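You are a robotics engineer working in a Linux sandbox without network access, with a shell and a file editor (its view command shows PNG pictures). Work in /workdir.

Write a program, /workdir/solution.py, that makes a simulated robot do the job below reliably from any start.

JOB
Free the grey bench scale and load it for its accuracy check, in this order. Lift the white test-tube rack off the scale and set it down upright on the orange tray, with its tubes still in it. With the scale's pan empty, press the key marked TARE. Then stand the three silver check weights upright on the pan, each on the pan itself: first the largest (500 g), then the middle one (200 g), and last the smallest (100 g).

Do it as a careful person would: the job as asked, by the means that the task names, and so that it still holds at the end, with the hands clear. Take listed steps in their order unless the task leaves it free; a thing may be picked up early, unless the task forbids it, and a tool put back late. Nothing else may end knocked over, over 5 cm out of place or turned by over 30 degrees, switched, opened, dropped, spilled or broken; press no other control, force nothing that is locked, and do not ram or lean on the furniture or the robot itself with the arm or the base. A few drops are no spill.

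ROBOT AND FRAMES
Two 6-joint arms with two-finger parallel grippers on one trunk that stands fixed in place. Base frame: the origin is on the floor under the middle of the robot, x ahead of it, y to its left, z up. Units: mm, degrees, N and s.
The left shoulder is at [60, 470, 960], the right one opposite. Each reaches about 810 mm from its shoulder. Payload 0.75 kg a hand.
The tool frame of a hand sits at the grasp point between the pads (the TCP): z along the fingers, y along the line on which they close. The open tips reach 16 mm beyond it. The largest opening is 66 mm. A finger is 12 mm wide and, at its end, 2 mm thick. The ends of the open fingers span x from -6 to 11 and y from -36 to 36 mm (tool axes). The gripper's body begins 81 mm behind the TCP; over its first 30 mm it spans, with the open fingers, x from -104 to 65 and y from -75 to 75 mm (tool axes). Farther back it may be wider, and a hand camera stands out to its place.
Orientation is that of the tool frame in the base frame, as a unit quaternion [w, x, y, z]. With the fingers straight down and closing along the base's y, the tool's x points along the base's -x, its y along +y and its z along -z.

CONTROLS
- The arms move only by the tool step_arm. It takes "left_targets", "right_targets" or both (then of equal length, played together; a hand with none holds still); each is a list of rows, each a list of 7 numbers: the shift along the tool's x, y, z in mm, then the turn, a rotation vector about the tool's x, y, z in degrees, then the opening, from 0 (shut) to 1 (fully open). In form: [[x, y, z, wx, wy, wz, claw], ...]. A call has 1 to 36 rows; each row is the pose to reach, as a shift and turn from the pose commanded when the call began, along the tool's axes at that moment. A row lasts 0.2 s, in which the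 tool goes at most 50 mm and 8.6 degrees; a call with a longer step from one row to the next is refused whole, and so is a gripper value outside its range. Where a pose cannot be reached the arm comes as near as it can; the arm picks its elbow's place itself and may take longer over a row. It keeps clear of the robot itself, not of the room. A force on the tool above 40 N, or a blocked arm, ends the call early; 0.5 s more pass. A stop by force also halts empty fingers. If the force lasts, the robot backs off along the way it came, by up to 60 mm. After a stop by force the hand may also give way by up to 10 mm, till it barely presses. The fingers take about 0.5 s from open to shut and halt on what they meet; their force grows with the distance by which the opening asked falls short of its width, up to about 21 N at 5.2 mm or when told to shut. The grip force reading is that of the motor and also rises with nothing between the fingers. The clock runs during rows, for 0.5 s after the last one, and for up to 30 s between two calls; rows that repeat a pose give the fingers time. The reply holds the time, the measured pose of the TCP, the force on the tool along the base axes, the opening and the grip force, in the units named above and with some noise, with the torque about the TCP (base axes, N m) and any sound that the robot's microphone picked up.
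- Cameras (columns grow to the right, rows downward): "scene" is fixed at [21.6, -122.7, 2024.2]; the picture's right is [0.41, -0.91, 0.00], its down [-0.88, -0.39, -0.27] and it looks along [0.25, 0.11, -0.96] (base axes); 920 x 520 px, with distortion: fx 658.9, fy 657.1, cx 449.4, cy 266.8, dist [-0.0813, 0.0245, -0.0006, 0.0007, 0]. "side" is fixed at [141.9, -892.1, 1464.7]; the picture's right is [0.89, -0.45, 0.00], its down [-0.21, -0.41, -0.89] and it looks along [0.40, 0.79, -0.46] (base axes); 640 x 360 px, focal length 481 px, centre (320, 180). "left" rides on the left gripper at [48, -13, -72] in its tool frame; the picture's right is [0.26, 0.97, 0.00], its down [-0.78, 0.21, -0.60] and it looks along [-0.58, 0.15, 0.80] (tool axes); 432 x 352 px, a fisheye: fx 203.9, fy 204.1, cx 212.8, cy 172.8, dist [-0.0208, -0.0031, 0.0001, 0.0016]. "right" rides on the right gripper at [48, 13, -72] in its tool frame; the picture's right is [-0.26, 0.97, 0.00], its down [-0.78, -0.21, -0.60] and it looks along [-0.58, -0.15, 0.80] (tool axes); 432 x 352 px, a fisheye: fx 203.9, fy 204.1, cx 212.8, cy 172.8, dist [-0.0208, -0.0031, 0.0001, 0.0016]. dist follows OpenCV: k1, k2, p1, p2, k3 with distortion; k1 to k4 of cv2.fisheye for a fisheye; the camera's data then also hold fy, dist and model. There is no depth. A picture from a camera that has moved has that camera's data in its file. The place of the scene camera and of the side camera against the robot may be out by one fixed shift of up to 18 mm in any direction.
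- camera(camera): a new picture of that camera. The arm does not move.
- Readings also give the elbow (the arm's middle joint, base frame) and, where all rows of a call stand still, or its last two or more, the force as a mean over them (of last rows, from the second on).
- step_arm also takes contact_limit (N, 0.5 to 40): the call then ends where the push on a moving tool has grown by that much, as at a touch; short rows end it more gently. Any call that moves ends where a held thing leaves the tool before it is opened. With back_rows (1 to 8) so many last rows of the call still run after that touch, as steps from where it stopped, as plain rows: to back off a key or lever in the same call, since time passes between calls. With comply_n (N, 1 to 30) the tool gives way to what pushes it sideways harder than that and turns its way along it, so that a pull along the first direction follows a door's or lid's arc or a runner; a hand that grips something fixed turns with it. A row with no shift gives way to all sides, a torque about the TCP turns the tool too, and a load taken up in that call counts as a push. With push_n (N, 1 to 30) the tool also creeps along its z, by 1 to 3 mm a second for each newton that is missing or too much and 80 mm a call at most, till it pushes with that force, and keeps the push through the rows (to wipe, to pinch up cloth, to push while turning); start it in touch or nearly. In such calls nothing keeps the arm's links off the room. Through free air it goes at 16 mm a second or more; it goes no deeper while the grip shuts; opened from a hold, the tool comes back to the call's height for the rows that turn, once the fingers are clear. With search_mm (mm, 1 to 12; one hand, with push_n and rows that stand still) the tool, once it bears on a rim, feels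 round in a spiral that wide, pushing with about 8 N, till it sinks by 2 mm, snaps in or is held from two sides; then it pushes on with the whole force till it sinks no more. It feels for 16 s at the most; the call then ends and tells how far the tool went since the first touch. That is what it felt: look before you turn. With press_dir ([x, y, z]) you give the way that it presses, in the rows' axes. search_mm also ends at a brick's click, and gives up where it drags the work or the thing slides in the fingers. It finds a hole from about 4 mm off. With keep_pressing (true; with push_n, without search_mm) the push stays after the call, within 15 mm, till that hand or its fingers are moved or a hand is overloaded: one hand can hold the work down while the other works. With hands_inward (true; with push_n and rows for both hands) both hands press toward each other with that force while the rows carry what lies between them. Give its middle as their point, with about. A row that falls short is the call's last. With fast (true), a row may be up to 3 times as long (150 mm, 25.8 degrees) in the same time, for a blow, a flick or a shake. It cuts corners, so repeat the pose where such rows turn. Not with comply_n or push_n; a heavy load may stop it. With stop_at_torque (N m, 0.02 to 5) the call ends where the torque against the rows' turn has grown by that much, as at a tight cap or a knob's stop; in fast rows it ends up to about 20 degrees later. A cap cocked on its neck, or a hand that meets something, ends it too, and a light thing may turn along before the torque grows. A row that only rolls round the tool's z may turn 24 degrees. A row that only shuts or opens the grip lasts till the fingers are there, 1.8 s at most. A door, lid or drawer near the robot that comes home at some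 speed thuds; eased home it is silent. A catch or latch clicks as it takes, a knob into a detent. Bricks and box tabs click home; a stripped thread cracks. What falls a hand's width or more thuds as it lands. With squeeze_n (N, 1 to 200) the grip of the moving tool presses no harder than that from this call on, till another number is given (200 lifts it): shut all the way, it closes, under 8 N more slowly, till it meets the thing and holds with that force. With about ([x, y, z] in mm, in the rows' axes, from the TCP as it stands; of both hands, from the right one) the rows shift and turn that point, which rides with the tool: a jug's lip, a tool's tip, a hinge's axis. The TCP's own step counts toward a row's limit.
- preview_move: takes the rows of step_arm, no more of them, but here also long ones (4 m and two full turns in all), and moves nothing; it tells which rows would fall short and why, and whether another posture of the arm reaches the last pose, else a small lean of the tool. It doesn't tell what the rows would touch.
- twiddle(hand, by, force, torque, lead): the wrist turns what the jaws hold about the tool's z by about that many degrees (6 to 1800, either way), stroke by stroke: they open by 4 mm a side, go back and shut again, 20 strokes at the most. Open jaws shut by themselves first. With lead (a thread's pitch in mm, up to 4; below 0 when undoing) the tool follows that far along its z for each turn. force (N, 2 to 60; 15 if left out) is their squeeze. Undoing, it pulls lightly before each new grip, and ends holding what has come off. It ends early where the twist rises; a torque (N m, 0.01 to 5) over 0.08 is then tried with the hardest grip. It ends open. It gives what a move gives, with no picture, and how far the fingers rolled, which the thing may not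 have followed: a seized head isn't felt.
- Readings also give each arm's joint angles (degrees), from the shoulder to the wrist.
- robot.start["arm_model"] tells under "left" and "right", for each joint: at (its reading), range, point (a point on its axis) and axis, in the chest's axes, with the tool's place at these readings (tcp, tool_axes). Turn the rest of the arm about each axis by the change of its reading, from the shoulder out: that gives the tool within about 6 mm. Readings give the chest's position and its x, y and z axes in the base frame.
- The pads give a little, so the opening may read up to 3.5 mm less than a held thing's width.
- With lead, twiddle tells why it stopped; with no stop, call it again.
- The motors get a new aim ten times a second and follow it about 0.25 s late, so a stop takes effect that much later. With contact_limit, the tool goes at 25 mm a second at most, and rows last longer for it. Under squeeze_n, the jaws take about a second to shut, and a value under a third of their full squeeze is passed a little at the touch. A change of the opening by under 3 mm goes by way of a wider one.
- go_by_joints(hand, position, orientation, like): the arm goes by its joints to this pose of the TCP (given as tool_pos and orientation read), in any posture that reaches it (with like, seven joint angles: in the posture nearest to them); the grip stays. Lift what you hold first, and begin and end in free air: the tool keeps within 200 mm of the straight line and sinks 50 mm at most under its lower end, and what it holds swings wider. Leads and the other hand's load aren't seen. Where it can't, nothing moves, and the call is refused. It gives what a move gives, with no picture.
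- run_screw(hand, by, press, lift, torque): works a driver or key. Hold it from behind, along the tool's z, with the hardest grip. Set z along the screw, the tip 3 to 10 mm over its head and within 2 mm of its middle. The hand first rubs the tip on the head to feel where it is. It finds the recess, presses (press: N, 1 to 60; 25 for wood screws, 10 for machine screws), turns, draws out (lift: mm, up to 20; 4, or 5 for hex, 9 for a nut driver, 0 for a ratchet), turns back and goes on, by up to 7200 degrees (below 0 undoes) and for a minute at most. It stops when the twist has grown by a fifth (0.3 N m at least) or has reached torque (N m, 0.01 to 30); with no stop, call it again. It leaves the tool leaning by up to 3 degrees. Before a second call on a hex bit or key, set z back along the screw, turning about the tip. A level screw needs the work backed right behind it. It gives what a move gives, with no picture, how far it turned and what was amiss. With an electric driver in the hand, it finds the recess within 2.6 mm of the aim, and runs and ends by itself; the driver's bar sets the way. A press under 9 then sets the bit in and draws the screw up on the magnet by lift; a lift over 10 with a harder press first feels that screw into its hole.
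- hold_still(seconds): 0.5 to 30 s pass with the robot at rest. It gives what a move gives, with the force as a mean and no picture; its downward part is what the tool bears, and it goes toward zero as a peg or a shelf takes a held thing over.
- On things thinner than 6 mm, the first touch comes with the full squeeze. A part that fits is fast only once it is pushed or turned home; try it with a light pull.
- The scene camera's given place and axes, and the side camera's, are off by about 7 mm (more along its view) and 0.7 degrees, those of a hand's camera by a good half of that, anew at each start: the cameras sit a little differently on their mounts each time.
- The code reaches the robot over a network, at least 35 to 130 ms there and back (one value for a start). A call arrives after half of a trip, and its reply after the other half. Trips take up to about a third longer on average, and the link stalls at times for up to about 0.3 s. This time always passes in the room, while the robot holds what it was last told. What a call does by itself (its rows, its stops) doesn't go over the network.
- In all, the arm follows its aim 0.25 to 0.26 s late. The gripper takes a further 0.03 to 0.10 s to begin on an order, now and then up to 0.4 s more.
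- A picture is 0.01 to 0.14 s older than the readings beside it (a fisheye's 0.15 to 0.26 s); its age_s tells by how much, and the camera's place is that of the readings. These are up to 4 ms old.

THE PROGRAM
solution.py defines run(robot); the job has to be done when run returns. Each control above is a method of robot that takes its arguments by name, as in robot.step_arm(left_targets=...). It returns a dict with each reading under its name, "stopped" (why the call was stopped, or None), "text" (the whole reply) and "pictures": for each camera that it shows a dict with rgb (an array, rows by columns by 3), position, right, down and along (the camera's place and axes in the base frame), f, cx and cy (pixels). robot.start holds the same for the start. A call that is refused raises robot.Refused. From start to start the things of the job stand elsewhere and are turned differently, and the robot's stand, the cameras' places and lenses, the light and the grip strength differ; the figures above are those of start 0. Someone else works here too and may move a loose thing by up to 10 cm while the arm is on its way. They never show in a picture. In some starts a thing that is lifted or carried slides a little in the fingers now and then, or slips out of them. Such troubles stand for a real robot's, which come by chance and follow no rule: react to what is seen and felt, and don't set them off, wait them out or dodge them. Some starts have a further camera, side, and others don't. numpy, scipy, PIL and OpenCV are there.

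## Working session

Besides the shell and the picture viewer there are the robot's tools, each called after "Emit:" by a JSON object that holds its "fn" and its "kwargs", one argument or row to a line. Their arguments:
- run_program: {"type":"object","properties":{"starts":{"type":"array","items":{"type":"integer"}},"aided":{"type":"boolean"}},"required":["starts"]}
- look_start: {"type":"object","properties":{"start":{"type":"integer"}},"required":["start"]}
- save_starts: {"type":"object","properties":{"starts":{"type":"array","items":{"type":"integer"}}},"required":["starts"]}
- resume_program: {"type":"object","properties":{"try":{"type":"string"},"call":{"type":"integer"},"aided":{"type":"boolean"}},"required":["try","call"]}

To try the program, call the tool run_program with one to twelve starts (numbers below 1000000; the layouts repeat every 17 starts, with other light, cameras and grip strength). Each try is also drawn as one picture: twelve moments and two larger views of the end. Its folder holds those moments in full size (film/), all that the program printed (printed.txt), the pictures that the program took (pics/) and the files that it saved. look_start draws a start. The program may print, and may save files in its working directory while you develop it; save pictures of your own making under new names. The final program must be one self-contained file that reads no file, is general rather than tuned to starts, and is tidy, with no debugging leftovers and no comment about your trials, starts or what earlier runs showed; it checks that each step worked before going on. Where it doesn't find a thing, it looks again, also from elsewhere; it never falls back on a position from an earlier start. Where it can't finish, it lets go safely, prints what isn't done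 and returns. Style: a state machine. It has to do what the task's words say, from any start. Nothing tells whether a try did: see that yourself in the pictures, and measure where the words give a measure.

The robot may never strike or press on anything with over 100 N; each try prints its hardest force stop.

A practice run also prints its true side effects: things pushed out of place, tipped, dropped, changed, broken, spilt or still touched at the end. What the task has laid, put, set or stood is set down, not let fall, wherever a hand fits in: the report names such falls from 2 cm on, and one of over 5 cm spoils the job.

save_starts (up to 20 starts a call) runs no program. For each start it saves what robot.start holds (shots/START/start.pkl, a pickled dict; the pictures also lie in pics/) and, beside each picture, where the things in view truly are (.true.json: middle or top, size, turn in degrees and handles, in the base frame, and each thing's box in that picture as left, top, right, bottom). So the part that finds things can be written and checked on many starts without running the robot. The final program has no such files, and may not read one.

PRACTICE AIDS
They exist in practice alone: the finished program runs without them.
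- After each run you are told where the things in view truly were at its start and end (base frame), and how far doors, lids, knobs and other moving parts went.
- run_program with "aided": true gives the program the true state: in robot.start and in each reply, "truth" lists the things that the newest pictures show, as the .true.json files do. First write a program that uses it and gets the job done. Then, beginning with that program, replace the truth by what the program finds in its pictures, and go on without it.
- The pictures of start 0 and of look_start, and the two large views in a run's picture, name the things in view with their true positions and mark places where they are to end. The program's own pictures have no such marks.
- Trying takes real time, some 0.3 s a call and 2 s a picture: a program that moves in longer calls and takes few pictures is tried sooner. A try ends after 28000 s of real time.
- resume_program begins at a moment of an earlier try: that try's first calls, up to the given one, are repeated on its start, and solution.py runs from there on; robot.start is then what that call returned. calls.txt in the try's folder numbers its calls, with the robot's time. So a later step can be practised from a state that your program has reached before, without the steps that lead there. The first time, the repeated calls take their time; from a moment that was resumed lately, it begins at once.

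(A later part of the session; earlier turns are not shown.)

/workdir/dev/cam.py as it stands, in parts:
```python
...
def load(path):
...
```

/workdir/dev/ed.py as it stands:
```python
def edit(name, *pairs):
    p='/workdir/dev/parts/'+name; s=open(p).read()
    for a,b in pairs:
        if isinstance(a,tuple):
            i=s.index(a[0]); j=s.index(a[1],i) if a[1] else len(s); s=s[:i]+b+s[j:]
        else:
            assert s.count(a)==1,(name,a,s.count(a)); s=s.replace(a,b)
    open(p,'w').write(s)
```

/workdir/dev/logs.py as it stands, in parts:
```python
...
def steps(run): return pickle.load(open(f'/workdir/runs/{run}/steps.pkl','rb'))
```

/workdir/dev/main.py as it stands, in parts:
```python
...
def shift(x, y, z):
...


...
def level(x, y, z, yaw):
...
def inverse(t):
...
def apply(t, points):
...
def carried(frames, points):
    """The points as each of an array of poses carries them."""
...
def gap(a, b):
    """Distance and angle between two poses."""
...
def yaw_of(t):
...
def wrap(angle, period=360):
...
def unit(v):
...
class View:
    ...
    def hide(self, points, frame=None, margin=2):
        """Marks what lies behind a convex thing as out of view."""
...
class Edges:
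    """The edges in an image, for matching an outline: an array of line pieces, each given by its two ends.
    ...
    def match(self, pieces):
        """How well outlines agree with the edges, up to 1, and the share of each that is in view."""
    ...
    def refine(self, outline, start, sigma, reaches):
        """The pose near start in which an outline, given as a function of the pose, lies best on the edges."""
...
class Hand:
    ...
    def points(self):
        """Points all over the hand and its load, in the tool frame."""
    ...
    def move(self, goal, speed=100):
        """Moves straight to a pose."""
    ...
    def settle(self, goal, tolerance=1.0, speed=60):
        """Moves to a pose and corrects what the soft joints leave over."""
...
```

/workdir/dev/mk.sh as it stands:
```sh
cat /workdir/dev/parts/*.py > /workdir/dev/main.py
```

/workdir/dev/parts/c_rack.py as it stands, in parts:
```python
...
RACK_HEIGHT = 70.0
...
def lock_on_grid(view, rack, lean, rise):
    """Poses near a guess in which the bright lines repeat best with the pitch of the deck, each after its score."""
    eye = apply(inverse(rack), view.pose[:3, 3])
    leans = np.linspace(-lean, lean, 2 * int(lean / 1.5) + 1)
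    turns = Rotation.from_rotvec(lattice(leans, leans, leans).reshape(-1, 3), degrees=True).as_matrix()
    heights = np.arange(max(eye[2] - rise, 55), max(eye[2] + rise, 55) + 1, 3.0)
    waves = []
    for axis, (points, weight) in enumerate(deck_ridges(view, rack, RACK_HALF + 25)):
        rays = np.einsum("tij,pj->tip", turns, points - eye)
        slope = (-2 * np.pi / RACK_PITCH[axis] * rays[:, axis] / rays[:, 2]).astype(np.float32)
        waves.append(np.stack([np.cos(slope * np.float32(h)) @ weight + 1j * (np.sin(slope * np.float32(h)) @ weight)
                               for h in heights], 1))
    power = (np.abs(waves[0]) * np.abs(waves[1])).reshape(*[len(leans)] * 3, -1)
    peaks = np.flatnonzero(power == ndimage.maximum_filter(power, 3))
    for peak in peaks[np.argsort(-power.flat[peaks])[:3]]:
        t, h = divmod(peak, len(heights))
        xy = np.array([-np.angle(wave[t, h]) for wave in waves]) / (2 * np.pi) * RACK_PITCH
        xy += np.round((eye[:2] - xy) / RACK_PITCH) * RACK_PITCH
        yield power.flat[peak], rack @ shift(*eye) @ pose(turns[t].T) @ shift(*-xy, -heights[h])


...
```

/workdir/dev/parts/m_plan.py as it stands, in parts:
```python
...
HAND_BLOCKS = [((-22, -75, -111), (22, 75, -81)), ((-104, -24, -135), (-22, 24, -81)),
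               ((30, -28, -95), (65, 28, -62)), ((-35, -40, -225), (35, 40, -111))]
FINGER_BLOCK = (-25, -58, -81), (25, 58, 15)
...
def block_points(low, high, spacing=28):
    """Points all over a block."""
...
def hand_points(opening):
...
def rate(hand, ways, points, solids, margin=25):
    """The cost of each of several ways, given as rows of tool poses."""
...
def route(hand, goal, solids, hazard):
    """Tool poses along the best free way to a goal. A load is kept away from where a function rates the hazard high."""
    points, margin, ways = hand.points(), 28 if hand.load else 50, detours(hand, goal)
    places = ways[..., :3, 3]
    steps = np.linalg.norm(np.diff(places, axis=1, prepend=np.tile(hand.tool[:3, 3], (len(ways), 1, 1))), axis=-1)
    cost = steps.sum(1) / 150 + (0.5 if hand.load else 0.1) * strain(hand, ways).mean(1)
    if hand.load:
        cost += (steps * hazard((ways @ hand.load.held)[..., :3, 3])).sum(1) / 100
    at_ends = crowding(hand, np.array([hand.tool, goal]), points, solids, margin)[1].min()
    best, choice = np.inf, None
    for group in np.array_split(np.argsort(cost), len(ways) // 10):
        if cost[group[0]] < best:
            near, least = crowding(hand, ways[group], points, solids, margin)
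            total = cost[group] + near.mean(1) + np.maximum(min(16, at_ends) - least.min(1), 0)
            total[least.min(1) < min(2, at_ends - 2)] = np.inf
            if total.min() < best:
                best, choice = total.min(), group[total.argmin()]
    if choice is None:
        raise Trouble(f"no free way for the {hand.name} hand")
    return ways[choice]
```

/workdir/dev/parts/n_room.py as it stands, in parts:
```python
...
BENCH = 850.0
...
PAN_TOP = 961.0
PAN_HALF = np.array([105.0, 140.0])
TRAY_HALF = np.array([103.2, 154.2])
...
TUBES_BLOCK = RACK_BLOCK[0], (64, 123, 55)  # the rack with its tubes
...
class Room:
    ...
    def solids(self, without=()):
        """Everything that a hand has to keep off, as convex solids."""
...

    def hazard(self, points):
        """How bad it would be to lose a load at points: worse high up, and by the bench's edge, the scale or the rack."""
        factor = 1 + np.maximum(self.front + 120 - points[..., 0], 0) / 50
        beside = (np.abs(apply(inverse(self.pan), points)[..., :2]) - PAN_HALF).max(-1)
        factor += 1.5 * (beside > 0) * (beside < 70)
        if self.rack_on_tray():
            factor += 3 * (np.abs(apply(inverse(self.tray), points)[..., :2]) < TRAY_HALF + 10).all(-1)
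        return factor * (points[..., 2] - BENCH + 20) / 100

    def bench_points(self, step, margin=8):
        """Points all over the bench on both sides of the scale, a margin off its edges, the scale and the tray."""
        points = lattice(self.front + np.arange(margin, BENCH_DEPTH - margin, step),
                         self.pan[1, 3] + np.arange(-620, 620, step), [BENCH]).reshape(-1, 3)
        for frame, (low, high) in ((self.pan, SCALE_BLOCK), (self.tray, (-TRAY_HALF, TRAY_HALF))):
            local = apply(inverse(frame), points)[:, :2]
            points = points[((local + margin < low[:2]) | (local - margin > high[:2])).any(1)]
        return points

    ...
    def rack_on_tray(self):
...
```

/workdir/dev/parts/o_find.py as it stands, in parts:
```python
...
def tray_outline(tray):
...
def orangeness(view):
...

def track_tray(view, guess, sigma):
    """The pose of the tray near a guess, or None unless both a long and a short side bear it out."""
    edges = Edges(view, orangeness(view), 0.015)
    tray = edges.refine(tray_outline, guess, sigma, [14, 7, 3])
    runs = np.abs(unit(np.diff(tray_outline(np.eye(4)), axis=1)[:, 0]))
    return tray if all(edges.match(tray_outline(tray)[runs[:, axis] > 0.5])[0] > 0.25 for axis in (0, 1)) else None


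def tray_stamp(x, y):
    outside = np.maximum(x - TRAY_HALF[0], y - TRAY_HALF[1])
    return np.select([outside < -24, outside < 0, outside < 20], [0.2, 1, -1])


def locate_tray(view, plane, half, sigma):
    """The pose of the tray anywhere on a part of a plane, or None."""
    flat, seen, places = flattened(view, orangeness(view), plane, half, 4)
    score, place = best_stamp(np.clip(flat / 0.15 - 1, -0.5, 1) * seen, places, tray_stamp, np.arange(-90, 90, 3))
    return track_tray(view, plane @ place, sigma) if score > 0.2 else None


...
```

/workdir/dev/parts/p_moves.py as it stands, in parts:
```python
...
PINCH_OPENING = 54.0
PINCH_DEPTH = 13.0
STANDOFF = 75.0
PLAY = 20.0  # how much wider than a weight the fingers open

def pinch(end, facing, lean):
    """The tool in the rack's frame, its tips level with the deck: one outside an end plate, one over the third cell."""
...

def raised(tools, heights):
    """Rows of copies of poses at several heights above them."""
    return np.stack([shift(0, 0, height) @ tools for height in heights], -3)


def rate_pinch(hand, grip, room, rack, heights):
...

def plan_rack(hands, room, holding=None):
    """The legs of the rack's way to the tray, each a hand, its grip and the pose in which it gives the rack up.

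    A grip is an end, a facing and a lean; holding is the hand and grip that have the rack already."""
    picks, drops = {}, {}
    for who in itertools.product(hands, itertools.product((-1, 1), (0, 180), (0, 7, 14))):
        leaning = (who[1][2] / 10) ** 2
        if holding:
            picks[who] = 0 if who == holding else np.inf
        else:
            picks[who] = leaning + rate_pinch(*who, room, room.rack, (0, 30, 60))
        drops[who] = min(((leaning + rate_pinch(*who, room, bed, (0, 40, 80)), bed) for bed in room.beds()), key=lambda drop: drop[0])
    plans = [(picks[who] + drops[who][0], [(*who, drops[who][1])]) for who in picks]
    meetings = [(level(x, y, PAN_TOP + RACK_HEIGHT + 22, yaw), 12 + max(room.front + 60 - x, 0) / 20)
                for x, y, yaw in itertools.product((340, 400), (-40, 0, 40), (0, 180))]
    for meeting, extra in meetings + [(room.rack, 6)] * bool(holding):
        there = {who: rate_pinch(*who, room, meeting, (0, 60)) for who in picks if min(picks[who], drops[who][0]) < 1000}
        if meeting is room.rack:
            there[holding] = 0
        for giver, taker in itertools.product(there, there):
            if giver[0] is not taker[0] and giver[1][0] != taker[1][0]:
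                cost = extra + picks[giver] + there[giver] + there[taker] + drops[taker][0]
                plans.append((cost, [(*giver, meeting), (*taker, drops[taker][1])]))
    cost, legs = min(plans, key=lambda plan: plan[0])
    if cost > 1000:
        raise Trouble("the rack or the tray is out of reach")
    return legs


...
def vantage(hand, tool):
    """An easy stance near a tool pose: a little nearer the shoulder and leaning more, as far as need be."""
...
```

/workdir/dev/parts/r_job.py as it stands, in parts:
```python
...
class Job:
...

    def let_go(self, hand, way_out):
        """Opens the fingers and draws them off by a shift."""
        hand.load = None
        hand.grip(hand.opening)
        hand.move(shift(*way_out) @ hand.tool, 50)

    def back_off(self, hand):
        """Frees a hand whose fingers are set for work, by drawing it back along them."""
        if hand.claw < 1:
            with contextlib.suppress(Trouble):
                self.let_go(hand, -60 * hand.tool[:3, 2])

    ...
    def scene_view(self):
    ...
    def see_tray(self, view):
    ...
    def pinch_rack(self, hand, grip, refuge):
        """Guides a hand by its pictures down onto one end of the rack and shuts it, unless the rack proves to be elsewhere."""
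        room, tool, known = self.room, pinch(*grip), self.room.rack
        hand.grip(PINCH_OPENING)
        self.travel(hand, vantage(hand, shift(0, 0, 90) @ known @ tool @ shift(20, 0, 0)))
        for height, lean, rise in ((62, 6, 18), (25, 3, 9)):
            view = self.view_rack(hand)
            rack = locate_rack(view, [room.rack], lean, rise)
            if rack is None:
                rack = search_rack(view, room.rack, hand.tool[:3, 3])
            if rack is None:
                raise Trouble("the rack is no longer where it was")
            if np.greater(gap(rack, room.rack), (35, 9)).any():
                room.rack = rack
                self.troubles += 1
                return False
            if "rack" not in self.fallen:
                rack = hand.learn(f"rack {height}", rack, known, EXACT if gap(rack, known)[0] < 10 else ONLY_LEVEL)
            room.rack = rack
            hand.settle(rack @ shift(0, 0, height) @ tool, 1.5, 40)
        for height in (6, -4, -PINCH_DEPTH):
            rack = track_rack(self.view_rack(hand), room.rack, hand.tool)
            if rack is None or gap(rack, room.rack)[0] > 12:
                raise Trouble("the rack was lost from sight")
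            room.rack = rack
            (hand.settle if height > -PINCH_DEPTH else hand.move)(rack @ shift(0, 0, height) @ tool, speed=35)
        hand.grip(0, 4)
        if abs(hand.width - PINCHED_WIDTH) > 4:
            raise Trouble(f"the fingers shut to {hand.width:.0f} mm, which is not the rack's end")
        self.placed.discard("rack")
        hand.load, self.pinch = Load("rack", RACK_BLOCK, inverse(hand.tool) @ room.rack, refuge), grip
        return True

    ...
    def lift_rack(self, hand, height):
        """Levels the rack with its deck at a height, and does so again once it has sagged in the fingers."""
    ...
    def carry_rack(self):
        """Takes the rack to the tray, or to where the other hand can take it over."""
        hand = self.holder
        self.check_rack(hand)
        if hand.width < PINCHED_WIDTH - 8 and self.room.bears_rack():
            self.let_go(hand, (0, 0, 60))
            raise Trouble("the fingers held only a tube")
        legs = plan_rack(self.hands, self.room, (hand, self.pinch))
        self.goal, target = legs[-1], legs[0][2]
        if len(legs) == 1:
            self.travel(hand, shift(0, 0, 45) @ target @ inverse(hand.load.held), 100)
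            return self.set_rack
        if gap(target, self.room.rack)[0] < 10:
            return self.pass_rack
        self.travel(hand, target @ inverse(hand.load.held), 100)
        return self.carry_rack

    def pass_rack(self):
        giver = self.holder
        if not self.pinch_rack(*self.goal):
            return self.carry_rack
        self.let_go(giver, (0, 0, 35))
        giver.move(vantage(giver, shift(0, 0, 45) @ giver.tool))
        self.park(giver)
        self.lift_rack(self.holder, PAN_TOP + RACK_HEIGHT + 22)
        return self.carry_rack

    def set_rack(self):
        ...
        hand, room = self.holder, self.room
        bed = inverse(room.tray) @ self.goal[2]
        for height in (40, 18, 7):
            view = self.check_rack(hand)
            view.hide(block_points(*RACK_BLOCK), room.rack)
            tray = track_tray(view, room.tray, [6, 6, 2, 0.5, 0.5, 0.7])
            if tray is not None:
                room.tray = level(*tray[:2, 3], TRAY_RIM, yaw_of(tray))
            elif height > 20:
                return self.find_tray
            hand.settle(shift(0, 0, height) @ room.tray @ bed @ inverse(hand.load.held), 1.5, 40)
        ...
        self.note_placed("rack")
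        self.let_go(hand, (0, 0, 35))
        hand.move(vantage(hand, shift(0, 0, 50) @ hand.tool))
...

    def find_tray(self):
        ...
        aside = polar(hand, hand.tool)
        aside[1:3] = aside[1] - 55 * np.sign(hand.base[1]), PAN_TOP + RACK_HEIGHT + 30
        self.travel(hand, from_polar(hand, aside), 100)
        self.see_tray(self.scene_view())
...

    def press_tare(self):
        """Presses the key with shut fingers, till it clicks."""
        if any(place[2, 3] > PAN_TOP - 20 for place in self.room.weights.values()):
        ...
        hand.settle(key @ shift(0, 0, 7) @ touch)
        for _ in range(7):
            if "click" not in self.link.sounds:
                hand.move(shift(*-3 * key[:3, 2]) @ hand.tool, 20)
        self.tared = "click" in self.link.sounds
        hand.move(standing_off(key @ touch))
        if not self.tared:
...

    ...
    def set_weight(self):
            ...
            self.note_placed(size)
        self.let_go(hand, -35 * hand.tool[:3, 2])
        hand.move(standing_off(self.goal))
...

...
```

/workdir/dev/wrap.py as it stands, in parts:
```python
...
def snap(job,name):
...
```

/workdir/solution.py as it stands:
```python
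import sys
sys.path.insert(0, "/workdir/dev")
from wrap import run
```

```bash
cd /workdir/dev; python - <<'E'
from ed import edit
edit('c_rack.py',("heights = np.arange(max(eye[2] - rise, 55), max(eye[2] + rise, 55) + 1, 3.0)","heights = np.arange(max(eye[2] - rise, 50), max(eye[2] + rise, 50) + 1, 3.0)"))
edit('p_moves.py',
(("def raised(","def plan_rack("),'''def rate_pinch(hand, grip, room, rack, clearance):
    tool = rack @ pinch(*grip)
    way = np.array([tool, shift(0, 0, clearance / 2) @ tool, tool @ shift(0, 0, -clearance)])
    return rate(hand, way[None], hand_points(PINCH_OPENING), room.solids(("rack", "switch box")))[0]


'''),
("(0, 180), (0, 7, 14))):","(0, 180), (0, 7, 14, 21))):"),
("room.rack, (0, 30, 60))","room.rack, 60)"),
("bed, (0, 40, 80))","bed, 80)"),
(("    meetings = [(level(","        if meeting is room.rack"),'''    meetings = [level(x, y, PASSING_HEIGHT, yaw) for x, y, yaw in itertools.product((340, 400, 450), range(-80, 41, 40), (0, 180))]
    for meeting in meetings + [room.rack] * bool(holding):
        extra = room.hazard(meeting[:3, 3] - [0, 0, RACK_HEIGHT]) + (4 if meeting is room.rack else 10)
        there = {who: rate_pinch(*who, room, meeting, 60) for who in picks if min(picks[who], drops[who][0]) < 1000}
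'''),
("STANDOFF = 75.0\n","PASSING_HEIGHT = PAN_TOP + RACK_HEIGHT + 22  # of the rack's deck\nSTANDOFF = 75.0\n"))
edit('n_room.py',(("    def hazard(","    def bench_points("),'''    def hazard(self, points):
        """How bad it would be to lose a load at points: by its fall, and by what is near."""
        beside = (np.abs(apply(inverse(self.pan), points)[..., :2]) - PAN_HALF).max(-1)
        factor = 1 + np.maximum(self.front + 120 - points[..., 0], 0) / 50 + 1.5 * (np.abs(beside - 25) < 45)
        if self.rack_on_tray():
            factor += 3 * (np.abs(apply(inverse(self.tray), points)[..., :2]) < TRAY_HALF + 10).all(-1)
        else:
            for weight in self.weights.values():
                factor += 3 * np.clip(3 - np.linalg.norm((points - weight[:3, 3])[..., :2], axis=-1) / 60, 0, 1)
        return factor * (np.abs(points[..., 2] - np.where(beside < -20, PAN_TOP, BENCH)) + 20) / 100

'''))
edit('m_plan.py',("hazard((ways @ hand.load.held)[..., :3, 3])","hazard(carried(ways @ hand.load.held, np.multiply(hand.load.block[0], [0, 0, 1])))"))
edit('o_find.py',(("def track_tray(","def tray_stamp("),'''def track_tray(view, guess, sigma, needed):
    """The pose of the tray near a guess, or None. So many of its two directions have to show, and all in view to agree."""
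    edges = Edges(view, orangeness(view), 0.015)
    tray = edges.refine(tray_outline, guess, sigma, [14, 7, 3])
    runs = np.abs(unit(np.diff(tray_outline(np.eye(4)), axis=1)[:, 0]))
    agreement, share = np.transpose([edges.match(tray_outline(tray)[runs[:, axis] > 0.5]) for axis in (0, 1)])
    return tray if (agreement > 0.25).sum() >= max(needed, (share > 0.04).sum()) else None


'''),("track_tray(view, plane @ place, sigma)","track_tray(view, plane @ place, sigma, 2)"))
edit('r_job.py',
("vantage(hand, shift(0, 0, 90) @ known @ tool @ shift(20, 0, 0))","vantage(hand, shift(0, 0, 30) @ known @ tool @ shift(20, 0, -60))"),
("hand.settle(rack @ shift(0, 0, height) @ tool, 1.5, 40)","hand.settle(rack @ tool @ shift(0, 0, -height), 1.5, 40)"),
("(rack @ shift(0, 0, height) @ tool, speed=35)","(rack @ tool @ shift(0, 0, -height), speed=35)"),
('''    def let_go(self, hand, way_out):
        """Opens the fingers and draws them off by a shift."""
''','''    def let_go(self, hand, distance):
        """Opens the fingers and draws them back."""
'''),
("hand.move(shift(*way_out) @ hand.tool, 50)","hand.move(hand.tool @ shift(0, 0, -distance), 50)"),
("self.let_go(hand, -60 * hand.tool[:3, 2])","self.let_go(hand, 60)"),
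("self.let_go(hand, (0, 0, 60))","self.let_go(hand, 60)"),
("self.let_go(giver, (0, 0, 35))","self.let_go(giver, 38)"),
("self.let_go(hand, (0, 0, 35))","self.let_go(hand, 38)"),
("self.let_go(hand, -35 * hand.tool[:3, 2])","self.let_go(hand, 35)"),
("self.lift_rack(self.holder, PAN_TOP + RACK_HEIGHT + 22)","self.lift_rack(self.holder, PASSING_HEIGHT)"),
("PAN_TOP + RACK_HEIGHT + 30\n","PASSING_HEIGHT + 10\n"),
('''        bed = inverse(room.tray) @ self.goal[2]
        for height in (40, 18, 7):
''','''        known, bed = room.tray, inverse(room.tray) @ self.goal[2]
        view = self.scene_view()
        view.hide(block_points(*TUBES_BLOCK), hand.tool @ hand.load.held, 6)
        for block in (*HAND_BLOCKS, FINGER_BLOCK):
            view.hide(block_points(*block), hand.tool, 8)
        seen = self.see_tray(view)
        if gap(room.tray, known)[0] > 10 or abs(wrap(yaw_of(room.tray) - yaw_of(known), 180)) > 4:
            self.troubles += 1
            return self.carry_rack
        room.tray = known
        for height in (40, 18, 7):
'''),
("[6, 6, 2, 0.5, 0.5, 0.7])","[6, 6, 2, 0.5, 0.5, 0.7], 1 if seen else 2)"),
("            elif height > 20:\n","            elif height > 20 and not seen:\n"),
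)
E
sh mk.sh; cat > t_pr.py <<'E'
from logs import *
import time
seen=set()
for f in sorted(glob.glob('/workdir/runs/01[3-9]_*/snap.pkl'),reverse=True):
    s=int(f.split('start')[1].split('/')[0])%17
    if s in seen: continue
    seen.add(s); S=pickle.load(open(f,'rb')); out=f'{s}:'
    for n in [n for n,v in S.items() if v[0]=='take_rack' and n<15][::2][:2] or [4]:
        job=pickle.loads(S[n][1]); t0=time.time()
        try: legs=plan_rack(job.hands,job.room); out+=' | '+' '.join(f"{h.name[0]}{g}{(p[:2,3]-job.room.pan[:2,3])}" for h,g,p in legs)+f' {time.time()-t0:.1f}s'
        except Trouble: out+=' | none'
    print(out)
E
python t_pr.py
```

```text
9: | r(-1, 0, 21)[-204.8  121.6] l(1, 0, 14)[ 19.  346.8] 0.6s
8: | r(-1, 0, 14)[-149.8  141.4] l(1, 0, 14)[ 18.8 360.9] 0.8s | r(-1, 0, 14)[-149.8  141.4] l(1, 0, 7)[ 18.7 360.9] 0.9s
7: | r(-1, 0, 14)[-146.   246.3] l(1, 0, 14)[ 72.9 442.5] 0.9s | r(-1, 0, 14)[-146.   246.3] l(1, 0, 14)[ 72.9 442.5] 0.9s
3: | r(-1, 0, 14)[-110.3  378.8] l(1, 0, 7)[-24.4 437.2] 1.1s | r(-1, 0, 14)[-110.3  338.8] l(1, 0, 7)[-24.4 437.2] 1.5s
16: | r(-1, 0, 14)[-35.8 104.7] l(1, 0, 14)[ 84.1 355.1] 1.2s | r(-1, 0, 14)[-35.8 104.7] l(1, 0, 14)[ 84.1 355.1] 1.0s
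14: | r(-1, 0, 14)[-134.6  188.5] l(1, 0, 7)[ 23.6 329.5] 1.0s | r(-1, 0, 14)[-134.6  148.5] l(1, 0, 14)[ 23.6 329.4] 0.8s
12: | r(-1, 0, 0)[-40.2 106.3] l(1, 0, 21)[ 19.3 328.3] 1.7s | r(-1, 0, 0)[-40.2 106.3] l(1, 0, 21)[ 19.3 328.3] 1.4s
11: | r(-1, 0, 14)[-66.7 109. ] l(1, 0, 21)[ 70.8 379.1] 1.4s | r(-1, 0, 21)[-66.7 109. ] l(1, 0, 21)[ 70.8 379.2] 0.9s
0: | r(-1, 0, 14)[-80.6 103. ] l(1, 0, 21)[ 24.6 409.3] 1.1s | r(-1, 0, 14)[-80.6 103. ] l(1, 0, 21)[ 24.6 409.3] 1.0s
13: | l(1, 0, 14)[ 21.7 365.8] 1.0s | l(1, 0, 14)[ 21.7 365.8] 0.8s
5: | r(-1, 0, 7)[-33.5 244.1] l(1, 0, 7)[-21.8 459.8] 1.0s | r(-1, 0, 14)[-33.5 244.1] l(1, 0, 7)[-21.8 459.8] 1.1s
4: | r(-1, 0, 14)[-133.3  353.2] l(1, 180, 0)[ 30.1 438.2] 0.8s | r(-1, 0, 14)[-133.3  353.2] l(1, 180, 0)[ 30.1 438.2] 0.6s
15: | l(1, 0, 7)[ 43.6 341.4] 1.2s | l(1, 0, 7)[ 43.6 341.4] 0.7s
10: | l(-1, 0, 7)[ 17.6 330.1] 0.9s | l(-1, 0, 7)[ 17.6 330.2] 0.7s
```

```bash
cd /workdir/dev; python - <<'E'
from ed import edit
edit('p_moves.py',
(("def rate_pinch(","def plan_rack("),'''def rate_pinch(hand, grip, room, rack, rise):
    """The cost of a grip on the rack, of coming to it and of raising it."""
    tool = rack @ pinch(*grip)
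    way = np.array([tool, shift(0, 0, rise) @ tool, tool @ shift(0, 0, -60)])
    return rate(hand, way[None], hand_points(PINCH_OPENING), room.solids(("rack", "switch box")))[0]


'''),
("room.rack, 60)","room.rack, 15)"),("bed, 80)","bed, 60)"),("meeting, 60)","meeting, 0)"),
("(who[1][2] / 10) ** 2","(who[1][2] / 11) ** 3"),
('''    meetings = [level(x, y, PASSING_HEIGHT, yaw) for x, y, yaw in itertools.product((340, 400, 450), range(-80, 41, 40), (0, 180))]
''','''    meetings = [level(*spot) for spot in itertools.product(range(340, 461, 30), range(-80, 41, 30), [PASSING_HEIGHT], (0, 180))]
'''),
("extra = room.hazard(","extra = 2 * room.hazard("))
edit('n_room.py',("np.where(beside < -20, PAN_TOP, BENCH)","np.interp(beside, [-25, 0], [PAN_TOP, BENCH])"))
E
sh mk.sh; sed -i 's/\[::2\]\[:2\] or/[-1:] or/' t_pr.py; python t_pr.py
```

```text
9: | r(-1, 0, 21)[-204.8  111.6] l(1, 0, 14)[ 19.  346.8] 1.1s
8: | r(-1, 0, 14)[-89.8 121.4] l(1, 0, 14)[ 18.7 360.9] 1.9s
7: | r(-1, 0, 14)[-146.   256.3] l(1, 0, 14)[ 72.9 442.5] 1.6s
3: | r(-1, 0, 14)[-80.3 348.8] l(1, 0, 7)[-24.4 437.2] 2.4s
16: | r(-1, 0, 14)[-65.8  84.7] l(1, 0, 14)[ 84.1 355.1] 2.6s
14: | r(-1, 0, 14)[-134.6  168.5] l(1, 0, 7)[ 23.6 329.4] 1.5s
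12: | r(-1, 0, 7)[-40.2 106.3] l(1, 0, 21)[ 19.3 328.3] 2.0s
11: | r(-1, 0, 14)[-66.7  99. ] l(1, 0, 21)[ 70.8 379.2] 1.6s
0: | r(-1, 0, 14)[-80.6 123. ] l(1, 0, 21)[ 24.6 409.3] 1.5s
13: | l(1, 0, 14)[ 21.7 365.8] 1.3s
5: | r(-1, 0, 7)[-33.5 224.1] l(1, 0, 7)[-21.8 459.8] 1.9s
4: | r(-1, 0, 14)[-133.3  353.2] l(1, 180, 0)[ 30.1 438.2] 1.7s
15: | l(1, 0, 7)[ 43.6 341.4] 2.0s
10: | l(-1, 0, 7)[ 17.6 330.2] 1.3s
```

Emit:
{"fn": "run_program", "kwargs": {
  "starts": [9,17,29,7],
  "aided": true
}}

```text
start 9: the program ran to its end; ended at 491 s after 225 calls; force stops 0; side effects: none; picture: runs/018_start9/film.png
truly, at the start (base frame, mm): test-tube rack middle [560.0, -169.0, 997.0], turned 180.0 degrees; orange tray middle [548.0, 179.0, 859.0], turned -177.0 degrees; tare key middle [350.0, -238.0, 902.0], slid to -0.0 (shut 0.0, open 2.0); large check weight middle [596.0, -424.0, 884.0], turned -73.0 degrees; scale pan top [530.0, -169.0, 961.0], turned -90.0 degrees; middle check weight middle [586.0, -508.0, 875.0], turned -38.0 degrees; small check weight middle [411.0, 109.0, 870.0], turned -7.0 degrees; tube cap middle [508.0, -199.0, 1079.0], turned -133.0 degrees; empty tube middle [508.0, -199.0, 1024.0], turned -133.0 degrees; tube cap middle [550.0, -159.0, 1079.0], turned 152.0 degrees; tube cap middle [550.0, -278.0, 1079.0], turned -135.0 degrees; empty tube middle [550.0, -159.0, 1024.0], turned 152.0 degrees; waste tube middle [550.0, -278.0, 1024.0], turned -135.0 degrees; tube cap middle [591.0, -219.0, 1079.0], turned 134.0 degrees; scale power key middle [350.0, -94.0, 902.0], slid to -0.0 (shut 0.0, open 2.0); tube cap middle [612.0, -159.0, 1079.0], turned 130.0 degrees
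truly, at the end (base frame, mm): test-tube rack middle [546.0, 178.0, 889.0], turned -177.0 degrees; orange tray middle [548.0, 179.0, 859.0], turned -177.0 degrees; tare key middle [350.0, -238.0, 902.0], slid to -0.0 (shut 0.0, open 2.0); large check weight middle [516.0, -78.0, 996.0], turned 102.0 degrees; scale pan top [530.0, -169.0, 961.0], turned -90.0 degrees; middle check weight middle [551.0, -256.0, 987.0], turned -14.0 degrees; small check weight middle [511.0, -167.0, 982.0], turned -10.0 degrees
truly, parts that move: tare key slides from 0 (shut) to 2 (open) mm: -0 at the start, -0 to 1.5 on the way, -0 at the end; scale power key slides from 0 (shut) to 2 (open) mm: -0 at the start, -0 to -0 on the way, -0 at the end; cell light button slides from 0 (shut) to 2 (open) mm: -0 at the start, -0 to -0 on the way, -0 at the end; top drawer slides from 0 (shut) to 475 (open) mm: 0 at the start, 0 to 0 on the way, 0 at the end
[119] carry_weight: the right hand stopped in row 6 (right hand): the held thing left the tool; the commanded pose is now the measured one
The scale is tared and loaded.
calls 225

start 17: the program ran to its end; ended at 519 s after 261 calls; force stops 0; side effects: none; picture: runs/018_start17/film.png
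truly, at the start (base frame, mm): test-tube rack middle [510.0, -158.0, 997.0], turned 180.0 degrees; orange tray middle [508.0, 254.0, 859.0], turned -99.0 degrees; tare key middle [300.0, -227.0, 902.0], slid to -0.0 (shut 0.0, open 2.0); large check weight middle [531.0, -424.0, 884.0], turned -43.0 degrees; scale pan top [480.0, -158.0, 961.0], turned -90.0 degrees; middle check weight middle [611.0, -437.0, 875.0], turned -29.0 degrees; small check weight middle [329.0, 75.0, 870.0], turned -156.0 degrees; tube cap middle [458.0, -188.0, 1079.0], turned -133.0 degrees; empty tube middle [458.0, -188.0, 1024.0], turned -133.0 degrees; tube cap middle [500.0, -267.0, 1079.0], turned -135.0 degrees; tube cap middle [500.0, -148.0, 1079.0], turned 152.0 degrees; waste tube middle [500.0, -267.0, 1024.0], turned -135.0 degrees; tube cap middle [541.0, -208.0, 1079.0], turned 134.0 degrees; empty tube middle [500.0, -148.0, 1024.0], turned 152.0 degrees; scale power key middle [300.0, -83.0, 902.0], slid to -0.0 (shut 0.0, open 2.0); balance tube middle [541.0, -208.0, 1024.0], turned 134.0 degrees
truly, at the end (base frame, mm): test-tube rack middle [511.0, 252.0, 889.0], turned -98.0 degrees; orange tray middle [508.0, 254.0, 859.0], turned -99.0 degrees; tare key middle [300.0, -227.0, 902.0], slid to -0.0 (shut 0.0, open 2.0); large check weight middle [421.0, -248.0, 996.0], turned -21.0 degrees; scale pan top [480.0, -158.0, 961.0], turned -90.0 degrees; middle check weight middle [501.0, -66.0, 987.0], turned 15.0 degrees; small check weight middle [461.0, -110.0, 982.0], turned -156.0 degrees
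truly, parts that move: tare key slides from 0 (shut) to 2 (open) mm: -0 at the start, -0 to 1.5 on the way, -0 at the end; scale power key slides from 0 (shut) to 2 (open) mm: -0 at the start, -0 to -0 on the way, -0 at the end; cell light button slides from 0 (shut) to 2 (open) mm: -0 at the start, -0 to -0 on the way, -0 at the end; top drawer slides from 0 (shut) to 475 (open) mm: 0 at the start, 0 to 0 on the way, 0 at the end; vortex mixer key slides from 0 (shut) to 2 (open) mm: -0 at the start, -0 to -0 on the way, -0 at the end
The scale is tared and loaded.
calls 261

start 29: the program ran to its end; ended at 458 s after 220 calls; force stops 0; side effects: none; picture: runs/018_start29/film.png
truly, at the start (base frame, mm): test-tube rack middle [410.0, -185.0, 997.0], turned 180.0 degrees; orange tray middle [400.0, 145.0, 859.0], turned 0.0 degrees; tare key middle [200.0, -254.0, 902.0], slid to -0.0 (shut 0.0, open 2.0); large check weight middle [441.0, -461.0, 884.0], turned 131.0 degrees; scale pan top [380.0, -185.0, 961.0], turned -90.0 degrees; middle check weight middle [532.0, -485.0, 875.0], turned 105.0 degrees; small check weight middle [255.0, 61.0, 870.0], turned 5.0 degrees; tube cap middle [400.0, -294.0, 1079.0], turned -135.0 degrees; waste tube middle [400.0, -294.0, 1024.0], turned -135.0 degrees; tube cap middle [358.0, -215.0, 1079.0], turned -133.0 degrees; tube cap middle [441.0, -235.0, 1079.0], turned 134.0 degrees; empty tube middle [358.0, -215.0, 1024.0], turned -133.0 degrees; balance tube middle [441.0, -235.0, 1024.0], turned 134.0 degrees; cell light button middle [558.0, -560.0, 1140.0], slid to -0.0 (shut 0.0, open 2.0); tube cap middle [400.0, -175.0, 1079.0], turned 152.0 degrees; tube cap middle [462.0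, -175.0, 1079.0], turned 130.0 degrees
truly, at the end (base frame, mm): test-tube rack middle [401.0, 143.0, 889.0], turned -178.0 degrees; orange tray middle [400.0, 145.0, 859.0], turned 0.0 degrees; tare key middle [200.0, -254.0, 902.0], slid to -0.0 (shut 0.0, open 2.0); large check weight middle [322.0, -95.0, 996.0], turned 93.0 degrees; scale pan top [380.0, -185.0, 961.0], turned -90.0 degrees; middle check weight middle [403.0, -274.0, 987.0], turned 129.0 degrees; small check weight middle [360.0, -183.0, 982.0], turned 7.0 degrees
truly, parts that move: tare key slides from 0 (shut) to 2 (open) mm: -0 at the start, -0 to 1.5 on the way, -0 at the end; cell light button slides from 0 (shut) to 2 (open) mm: -0 at the start, -0 to -0 on the way, -0 at the end; scale power key slides from 0 (shut) to 2 (open) mm: -0 at the start, -0 to -0 on the way, -0 at the end; top drawer slides from 0 (shut) to 475 (open) mm: 0 at the start, 0 to 0 on the way, 0 at the end
[117] take_weight: the large weight is not where it was seen
The scale is tared and loaded.
calls 220

start 7: the program ran to its end; ended at 464 s after 225 calls; force stops 0; side effects: none; picture: runs/018_start7/film.png
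truly, at the start (base frame, mm): test-tube rack middle [510.0, -252.0, 997.0], turned 180.0 degrees; orange tray middle [560.0, 193.0, 859.0], turned 166.0 degrees; tare key middle [300.0, -321.0, 902.0], slid to -0.0 (shut 0.0, open 2.0); large check weight middle [540.0, -528.0, 884.0], turned 90.0 degrees; scale pan top [480.0, -252.0, 961.0], turned -90.0 degrees; middle check weight middle [651.0, -512.0, 875.0], turned 103.0 degrees; small check weight middle [320.0, 75.0, 870.0], turned -145.0 degrees; tube cap middle [458.0, -282.0, 1079.0], turned -133.0 degrees; empty tube middle [458.0, -282.0, 1024.0], turned -133.0 degrees; tube cap middle [500.0, -361.0, 1079.0], turned -135.0 degrees; tube cap middle [500.0, -242.0, 1079.0], turned 152.0 degrees; waste tube middle [500.0, -361.0, 1024.0], turned -135.0 degrees; tube cap middle [541.0, -302.0, 1079.0], turned 134.0 degrees; empty tube middle [500.0, -242.0, 1024.0], turned 152.0 degrees; tube cap middle [562.0, -242.0, 1079.0], turned 130.0 degrees; balance tube middle [541.0, -302.0, 1024.0], turned 134.0 degrees
truly, at the end (base frame, mm): test-tube rack middle [557.0, 192.0, 889.0], turned 167.0 degrees; orange tray middle [560.0, 193.0, 859.0], turned 166.0 degrees; tare key middle [300.0, -321.0, 902.0], slid to -0.0 (shut 0.0, open 2.0); large check weight middle [502.0, -341.0, 996.0], turned 113.0 degrees; scale pan top [480.0, -252.0, 961.0], turned -90.0 degrees; middle check weight middle [502.0, -161.0, 987.0], turned 127.0 degrees; small check weight middle [463.0, -251.0, 982.0], turned 177.0 degrees; stirring rod middle [355.0, -800.0, 853.0], turned -84.0 degrees
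truly, parts that move: tare key slides from 0 (shut) to 2 (open) mm: -0 at the start, -0 to 1.5 on the way, -0 at the end; scale power key slides from 0 (shut) to 2 (open) mm: -0 at the start, -0 to -0 on the way, -0 at the end; cell light button slides from 0 (shut) to 2 (open) mm: -0 at the start, -0 to -0 on the way, -0 at the end; top drawer slides from 0 (shut) to 475 (open) mm: 0 at the start, 0 to 0 on the way, 0 at the end; vortex mixer key slides from 0 (shut) to 2 (open) mm: -0 at the start, -0 to -0 on the way, -0 at the end; second drawer slides from 0 (shut) to 475 (open) mm: 0 at the start, 0 to 0 on the way, 0 at the end; vortex cup slides from 0 (shut) to 3 (open) mm: -0 at the start, -0 to -0 on the way, -0 at the end; heater key slides from 0 (shut) to 2 (open) mm: -0 at the start, -0 to -0 on the way, -0 at the end
[184] take_weight: the small weight is not where it was seen
The scale is tared and loaded.
calls 225
```

```bash
cd /workdir; cp solution.py dev/solution_wrap.py; cp dev/main.py solution.py
```

```text
(no output)
```

Emit:
{"fn": "run_program", "kwargs": {
  "starts": [35,40]
}}

```text
start 35: the program ran to its end; ended at 437 s after 231 calls; force stops 0; side effects: none; picture: runs/019_start35/film.png
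truly, at the start (base frame, mm): test-tube rack middle [460.0, -165.0, 997.0], turned 180.0 degrees; orange tray middle [458.0, 274.0, 859.0], turned -172.0 degrees; tare key middle [250.0, -234.0, 902.0], slid to -0.0 (shut 0.0, open 2.0); large check weight middle [361.0, -480.0, 884.0], turned 101.0 degrees; scale pan top [430.0, -165.0, 961.0], turned -90.0 degrees; middle check weight middle [622.0, -425.0, 875.0], turned 16.0 degrees; small check weight middle [316.0, 68.0, 870.0], turned 95.0 degrees; tube cap middle [450.0, -274.0, 1079.0], turned -135.0 degrees; tube cap middle [408.0, -195.0, 1079.0], turned -133.0 degrees; waste tube middle [450.0, -274.0, 1024.0], turned -135.0 degrees; empty tube middle [408.0, -195.0, 1024.0], turned -133.0 degrees; tube cap middle [491.0, -215.0, 1079.0], turned 134.0 degrees; tube cap middle [450.0, -155.0, 1079.0], turned 152.0 degrees; balance tube middle [491.0, -215.0, 1024.0], turned 134.0 degrees; empty tube middle [450.0, -155.0, 1024.0], turned 152.0 degrees; tube cap middle [512.0, -155.0, 1079.0], turned 130.0 degrees
truly, at the end (base frame, mm): test-tube rack middle [460.0, 271.0, 889.0], turned -171.0 degrees; orange tray middle [458.0, 274.0, 859.0], turned -172.0 degrees; tare key middle [250.0, -234.0, 902.0], slid to -0.0 (shut 0.0, open 2.0); large check weight middle [452.0, -73.0, 996.0], turned 146.0 degrees; scale pan top [430.0, -165.0, 961.0], turned -90.0 degrees; middle check weight middle [372.0, -73.0, 987.0], turned 84.0 degrees; small check weight middle [453.0, -161.0, 982.0], turned 118.0 degrees; stirring rod middle [305.0, -800.0, 853.0], turned -84.0 degrees
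truly, parts that move: tare key slides from 0 (shut) to 2 (open) mm: -0 at the start, -0 to 1 on the way, -0 at the end; scale power key slides from 0 (shut) to 2 (open) mm: -0 at the start, -0 to -0 on the way, -0 at the end; cell light button slides from 0 (shut) to 2 (open) mm: -0 at the start, -0 to -0 on the way, -0 at the end; top drawer slides from 0 (shut) to 475 (open) mm: 0 at the start, 0 to 0 on the way, 0 at the end; second drawer slides from 0 (shut) to 475 (open) mm: 0 at the start, 0 to 0 on the way, 0 at the end; vortex mixer key slides from 0 (shut) to 2 (open) mm: -0 at the start, -0 to -0 on the way, -0 at the end; third drawer slides from 0 (shut) to 475 (open) mm: 0 at the start, 0 to 0 on the way, 0 at the end; vortex cup slides from 0 (shut) to 3 (open) mm: -0 at the start, -0 to -0 on the way, -0 at the end
The scale is tared and loaded.

start 40: the program ran to its end; ended at 549 s after 265 calls; force stops 0; side effects: none; picture: runs/019_start40/film.png
truly, at the start (base frame, mm): test-tube rack middle [510.0, -140.0, 997.0], turned 180.0 degrees; orange tray middle [500.0, 190.0, 859.0], turned 0.0 degrees; tare key middle [300.0, -209.0, 902.0], slid to -0.0 (shut 0.0, open 2.0); large check weight middle [341.0, -362.0, 884.0], turned -49.0 degrees; scale pan top [480.0, -140.0, 961.0], turned -90.0 degrees; middle check weight middle [500.0, -339.0, 875.0], turned -61.0 degrees; small check weight middle [347.0, 122.0, 870.0], turned -149.0 degrees; tube cap middle [458.0, -170.0, 1079.0], turned -133.0 degrees; tube cap middle [500.0, -249.0, 1079.0], turned -135.0 degrees; empty tube middle [458.0, -170.0, 1024.0], turned -133.0 degrees; waste tube middle [500.0, -249.0, 1024.0], turned -135.0 degrees; tube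 cap middle [500.0, -130.0, 1079.0], turned 152.0 degrees; tube cap middle [541.0, -190.0, 1079.0], turned 134.0 degrees; empty tube middle [500.0, -130.0, 1024.0], turned 152.0 degrees; balance tube middle [541.0, -190.0, 1024.0], turned 134.0 degrees; tube cap middle [562.0, -130.0, 1079.0], turned 130.0 degrees
truly, at the end (base frame, mm): test-tube rack middle [501.0, 187.0, 889.0], turned -179.0 degrees; orange tray middle [500.0, 190.0, 859.0], turned 0.0 degrees; tare key middle [300.0, -209.0, 902.0], slid to -0.0 (shut 0.0, open 2.0); large check weight middle [502.0, -53.0, 996.0], turned 3.0 degrees; scale pan top [480.0, -140.0, 961.0], turned -90.0 degrees; middle check weight middle [424.0, -50.0, 987.0], turned -87.0 degrees; small check weight middle [460.0, -141.0, 982.0], turned 12.0 degrees; stirring rod middle [355.0, -750.0, 853.0], turned -84.0 degrees
truly, parts that move: tare key slides from 0 (shut) to 2 (open) mm: -0 at the start, -0 to 1.5 on the way, -0 at the end; scale power key slides from 0 (shut) to 2 (open) mm: -0 at the start, -0 to -0 on the way, -0 at the end; cell light button slides from 0 (shut) to 2 (open) mm: -0 at the start, -0 to -0 on the way, -0 at the end; top drawer slides from 0 (shut) to 475 (open) mm: 0 at the start, 0 to 0 on the way, 0 at the end; second drawer slides from 0 (shut) to 475 (open) mm: 0 at the start, 0 to 0 on the way, 0 at the end; vortex mixer key slides from 0 (shut) to 2 (open) mm: -0 at the start, -0 to -0 on the way, -0 at the end
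take_rack: the tray is no longer where it was
carry_weight: the right hand stopped in row 6 (right hand): the held thing left the tool; the commanded pose is now the measured one
The scale is tared and loaded.
```

View /workdir/runs/019_start35/film.png

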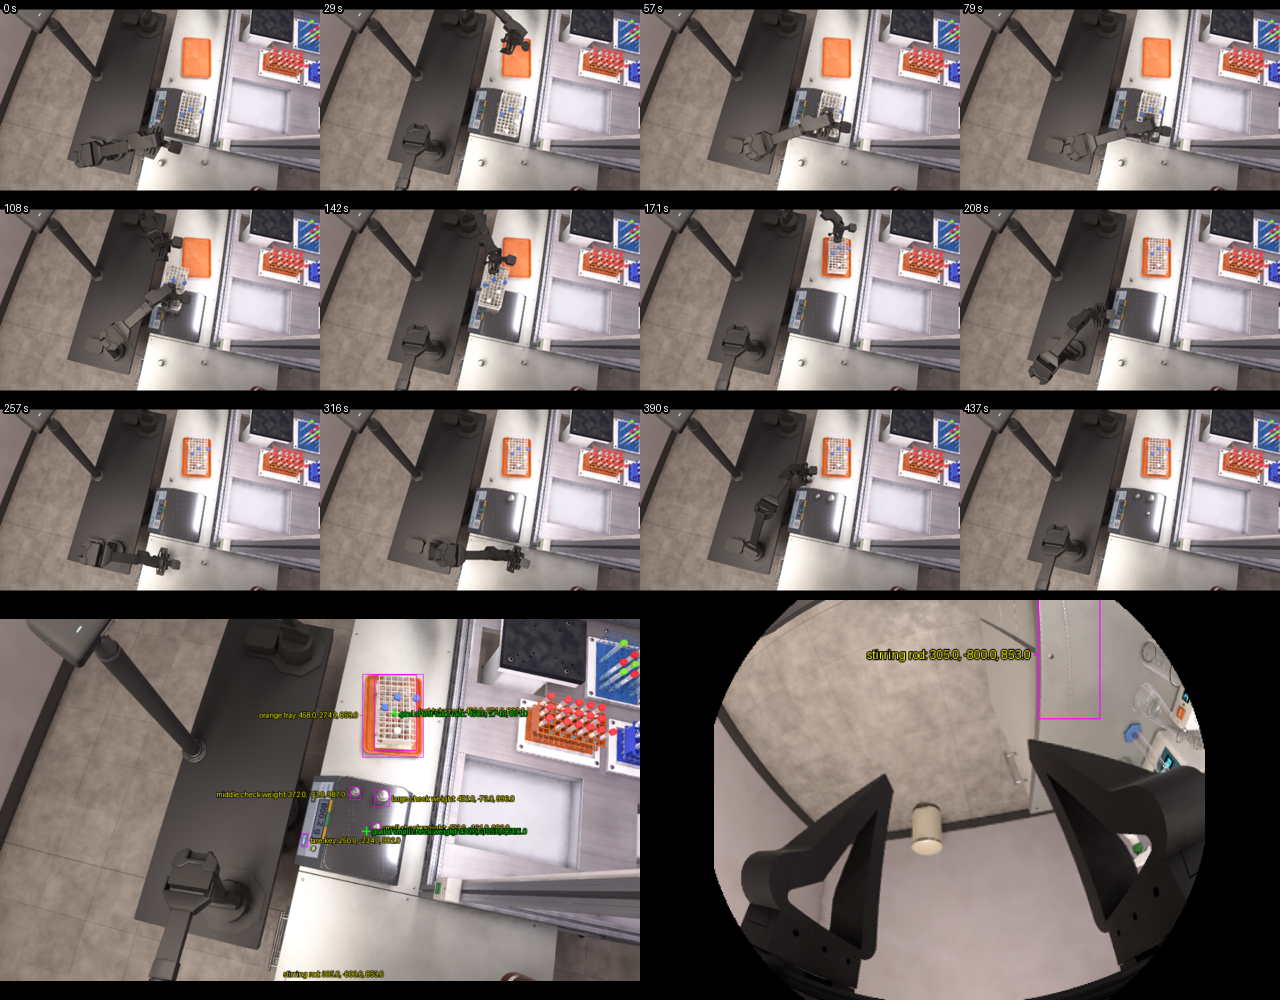

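```bash
cd /workdir/dev; cp solution_wrap.py ../solution.py; python - <<'E'
from logs import *
for run,n,h in (('017_start3',117,'right'),('017_start8',228,'right'),('018_start9',119,'right'),('017_start7',221,'left'),('017_start7',167,'left')):
    print(run)
    for s in steps(run):
        if n-4<=s['n']<=n+1: print('  ',s['n'],s['state'],round(s['clock'],1),np.array(s[h+'_tool_pos']),np.array(s[h+'_force']),s[h+'_grip_width'],s[h+'_finger_force'],s.get('heard'),(s['stopped'] or '')[:22])
E
python t_dr.py 018_start9
```

```text
017_start3
   113 take_weight 243.3 [ 473.4 -530.8  886.4] [ 0.4  1.2 -8.9] 56.9 0.0 None 
   114 take_weight 245.5 [ 473.9 -531.   887.6] [ 2.9  0.1 -1.7] 35.8 32.6 None 
   115 take_weight 247.1 [ 473.9 -532.3  899.8] [  0.7  -0.6 -14.4] 35.8 32.7 None 
   116 carry_weight 249.2 [ 474.  -533.5  954.5] [  1.3   1.  -13.5] 35.4 31.3 None 
   117 carry_weight 251.2 [ 474.4 -532.8 1013.9] [-6.   1.6 -3.9] 0.1 25.8 None stopped in row 5 (righ
   118 recover 253.4 [ 474.3 -532.8 1014.1] [-6.1  1.4 -3.5] 57.0 0.0 None 
017_start8
   224 take_weight 418.9 [ 579.4 -350.6  881.3] [15.4  2.9 -2.1] 46.8 0.0 None 
   225 take_weight 419.9 [ 578.3 -351.   880.2] [19.1  3.2 -3.2] 46.8 0.0 None 
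   226 take_weight 422.0 [ 576.8 -351.   879.3] [17.   3.8  0.3] 26.0 32.4 None 
   227 take_weight 423.6 [ 576.4 -351.1  891. ] [  2.1   1.  -11.1] 26.0 32.4 None 
   228 carry_weight 426.1 [ 557.  -358.1  946.9] [6.1 1.  2.5] 0.2 26.3 None stopped in row 6 (righ
   229 recover 427.9 [ 556.9 -358.   946.8] [5.5 1.3 2.2] 46.7 0.0 None 
018_start9
   115 take_weight 243.0 [ 592.9 -425.2  885.7] [ 8.1  1.9 -4.8] 56.9 0.0 None 
   116 take_weight 244.0 [ 592.2 -427.   885.3] [ 9.7  1.  -5.8] 56.9 0.1 None 
   117 take_weight 246.0 [ 591.6 -428.7  884.7] [12.2  0.5 -1.4] 35.9 32.3 None 
   118 take_weight 247.6 [ 589.9 -428.   890.6] [  1.6   1.2 -16. ] 35.9 32.9 None 
   119 carry_weight 250.7 [ 592.4 -427.7  956.6] [ 3.6 -0.7  2.8] 0.2 26.2 None stopped in row 6 (righ
   120 recover 253.1 [ 592.4 -427.7  956.5] [2.6 1.2 1.3] 57.0 0.0 None 
017_start7
   217 take_rack 432.6 [ 371.6  -15.9 1012.6] [ 24.1 -30.9   7.8] 42.2 29.0 None 
   219 carry_rack 435.2 [ 407.5   13.5 1012.1] [ 23.9 -27.4   6.9] 42.2 28.7 None 
   220 carry_rack 437.6 [ 457.2   62.9 1011.9] [ 24.9 -23.7   6.1] 42.5 28.7 None 
   221 carry_rack 439.7 [ 483.3   98.9 1018.3] [ 4.8 -4.3  4. ] 0.0 23.7 None stopped in row 6 (left
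   222 recover 442.8 [ 483.3   98.9 1018.4] [-3.6  3.6 -2.5] 54.1 0.1 None 
017_start7
   163 find_tray 298.4 [ 559.6  272.2 1063. ] [  1.1   1.2 -10.2] 42.4 29.8 None 
   164 find_tray 300.0 [ 538.5  225.6 1063.9] [ 5.4 -2.  -5.1] 42.4 29.8 None 
   165 find_tray 302.0 [ 496.7  157.5 1063.6] [ 8.4 -6.  -2.9] 42.4 29.9 None 
   166 find_tray 303.6 [ 464.4  119.4 1063.4] [ 3.2 -2.8 -3.8] 42.4 29.6 None 
   167 find_tray 305.3 [ 431.5   82.2 1065.1] [-0.7  0.1 -0.9] 0.2 23.3 thud stopped in row 5 (left
   168 recover 307.1 [ 431.9   82.5 1065. ] [-2.1  0.8 -0.2] 54.0 0.0 thud, thud 
018_start9 121 large held at [ 609.4 -420.1  923.5] pan [ 544.8 -161.7] front 367.0 -> [542.0, -423.0, 868.0] tilt 90
```

```bash
cd /workdir/dev; python - <<'E'
from ed import edit
edit('r_job.py',
('''        for _ in range(7):
            if "click" not in self.link.sounds:
                hand.move(shift(*-3 * key[:3, 2]) @ hand.tool, 20)
        self.tared = "click" in self.link.sounds
''','''        for _ in range(8):
            self.tared = "click" in self.link.sounds
            hand.move(shift(*(-1.5 if self.tared else -3) * key[:3, 2]) @ hand.tool, 20)
            if self.tared:
                break
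'''),
('''"""Presses the key with shut fingers, till it clicks."""''','''"""Presses the key with shut fingers, till it clicks and a little farther."""'''))
E
sh mk.sh
```

```text
(no output)
```

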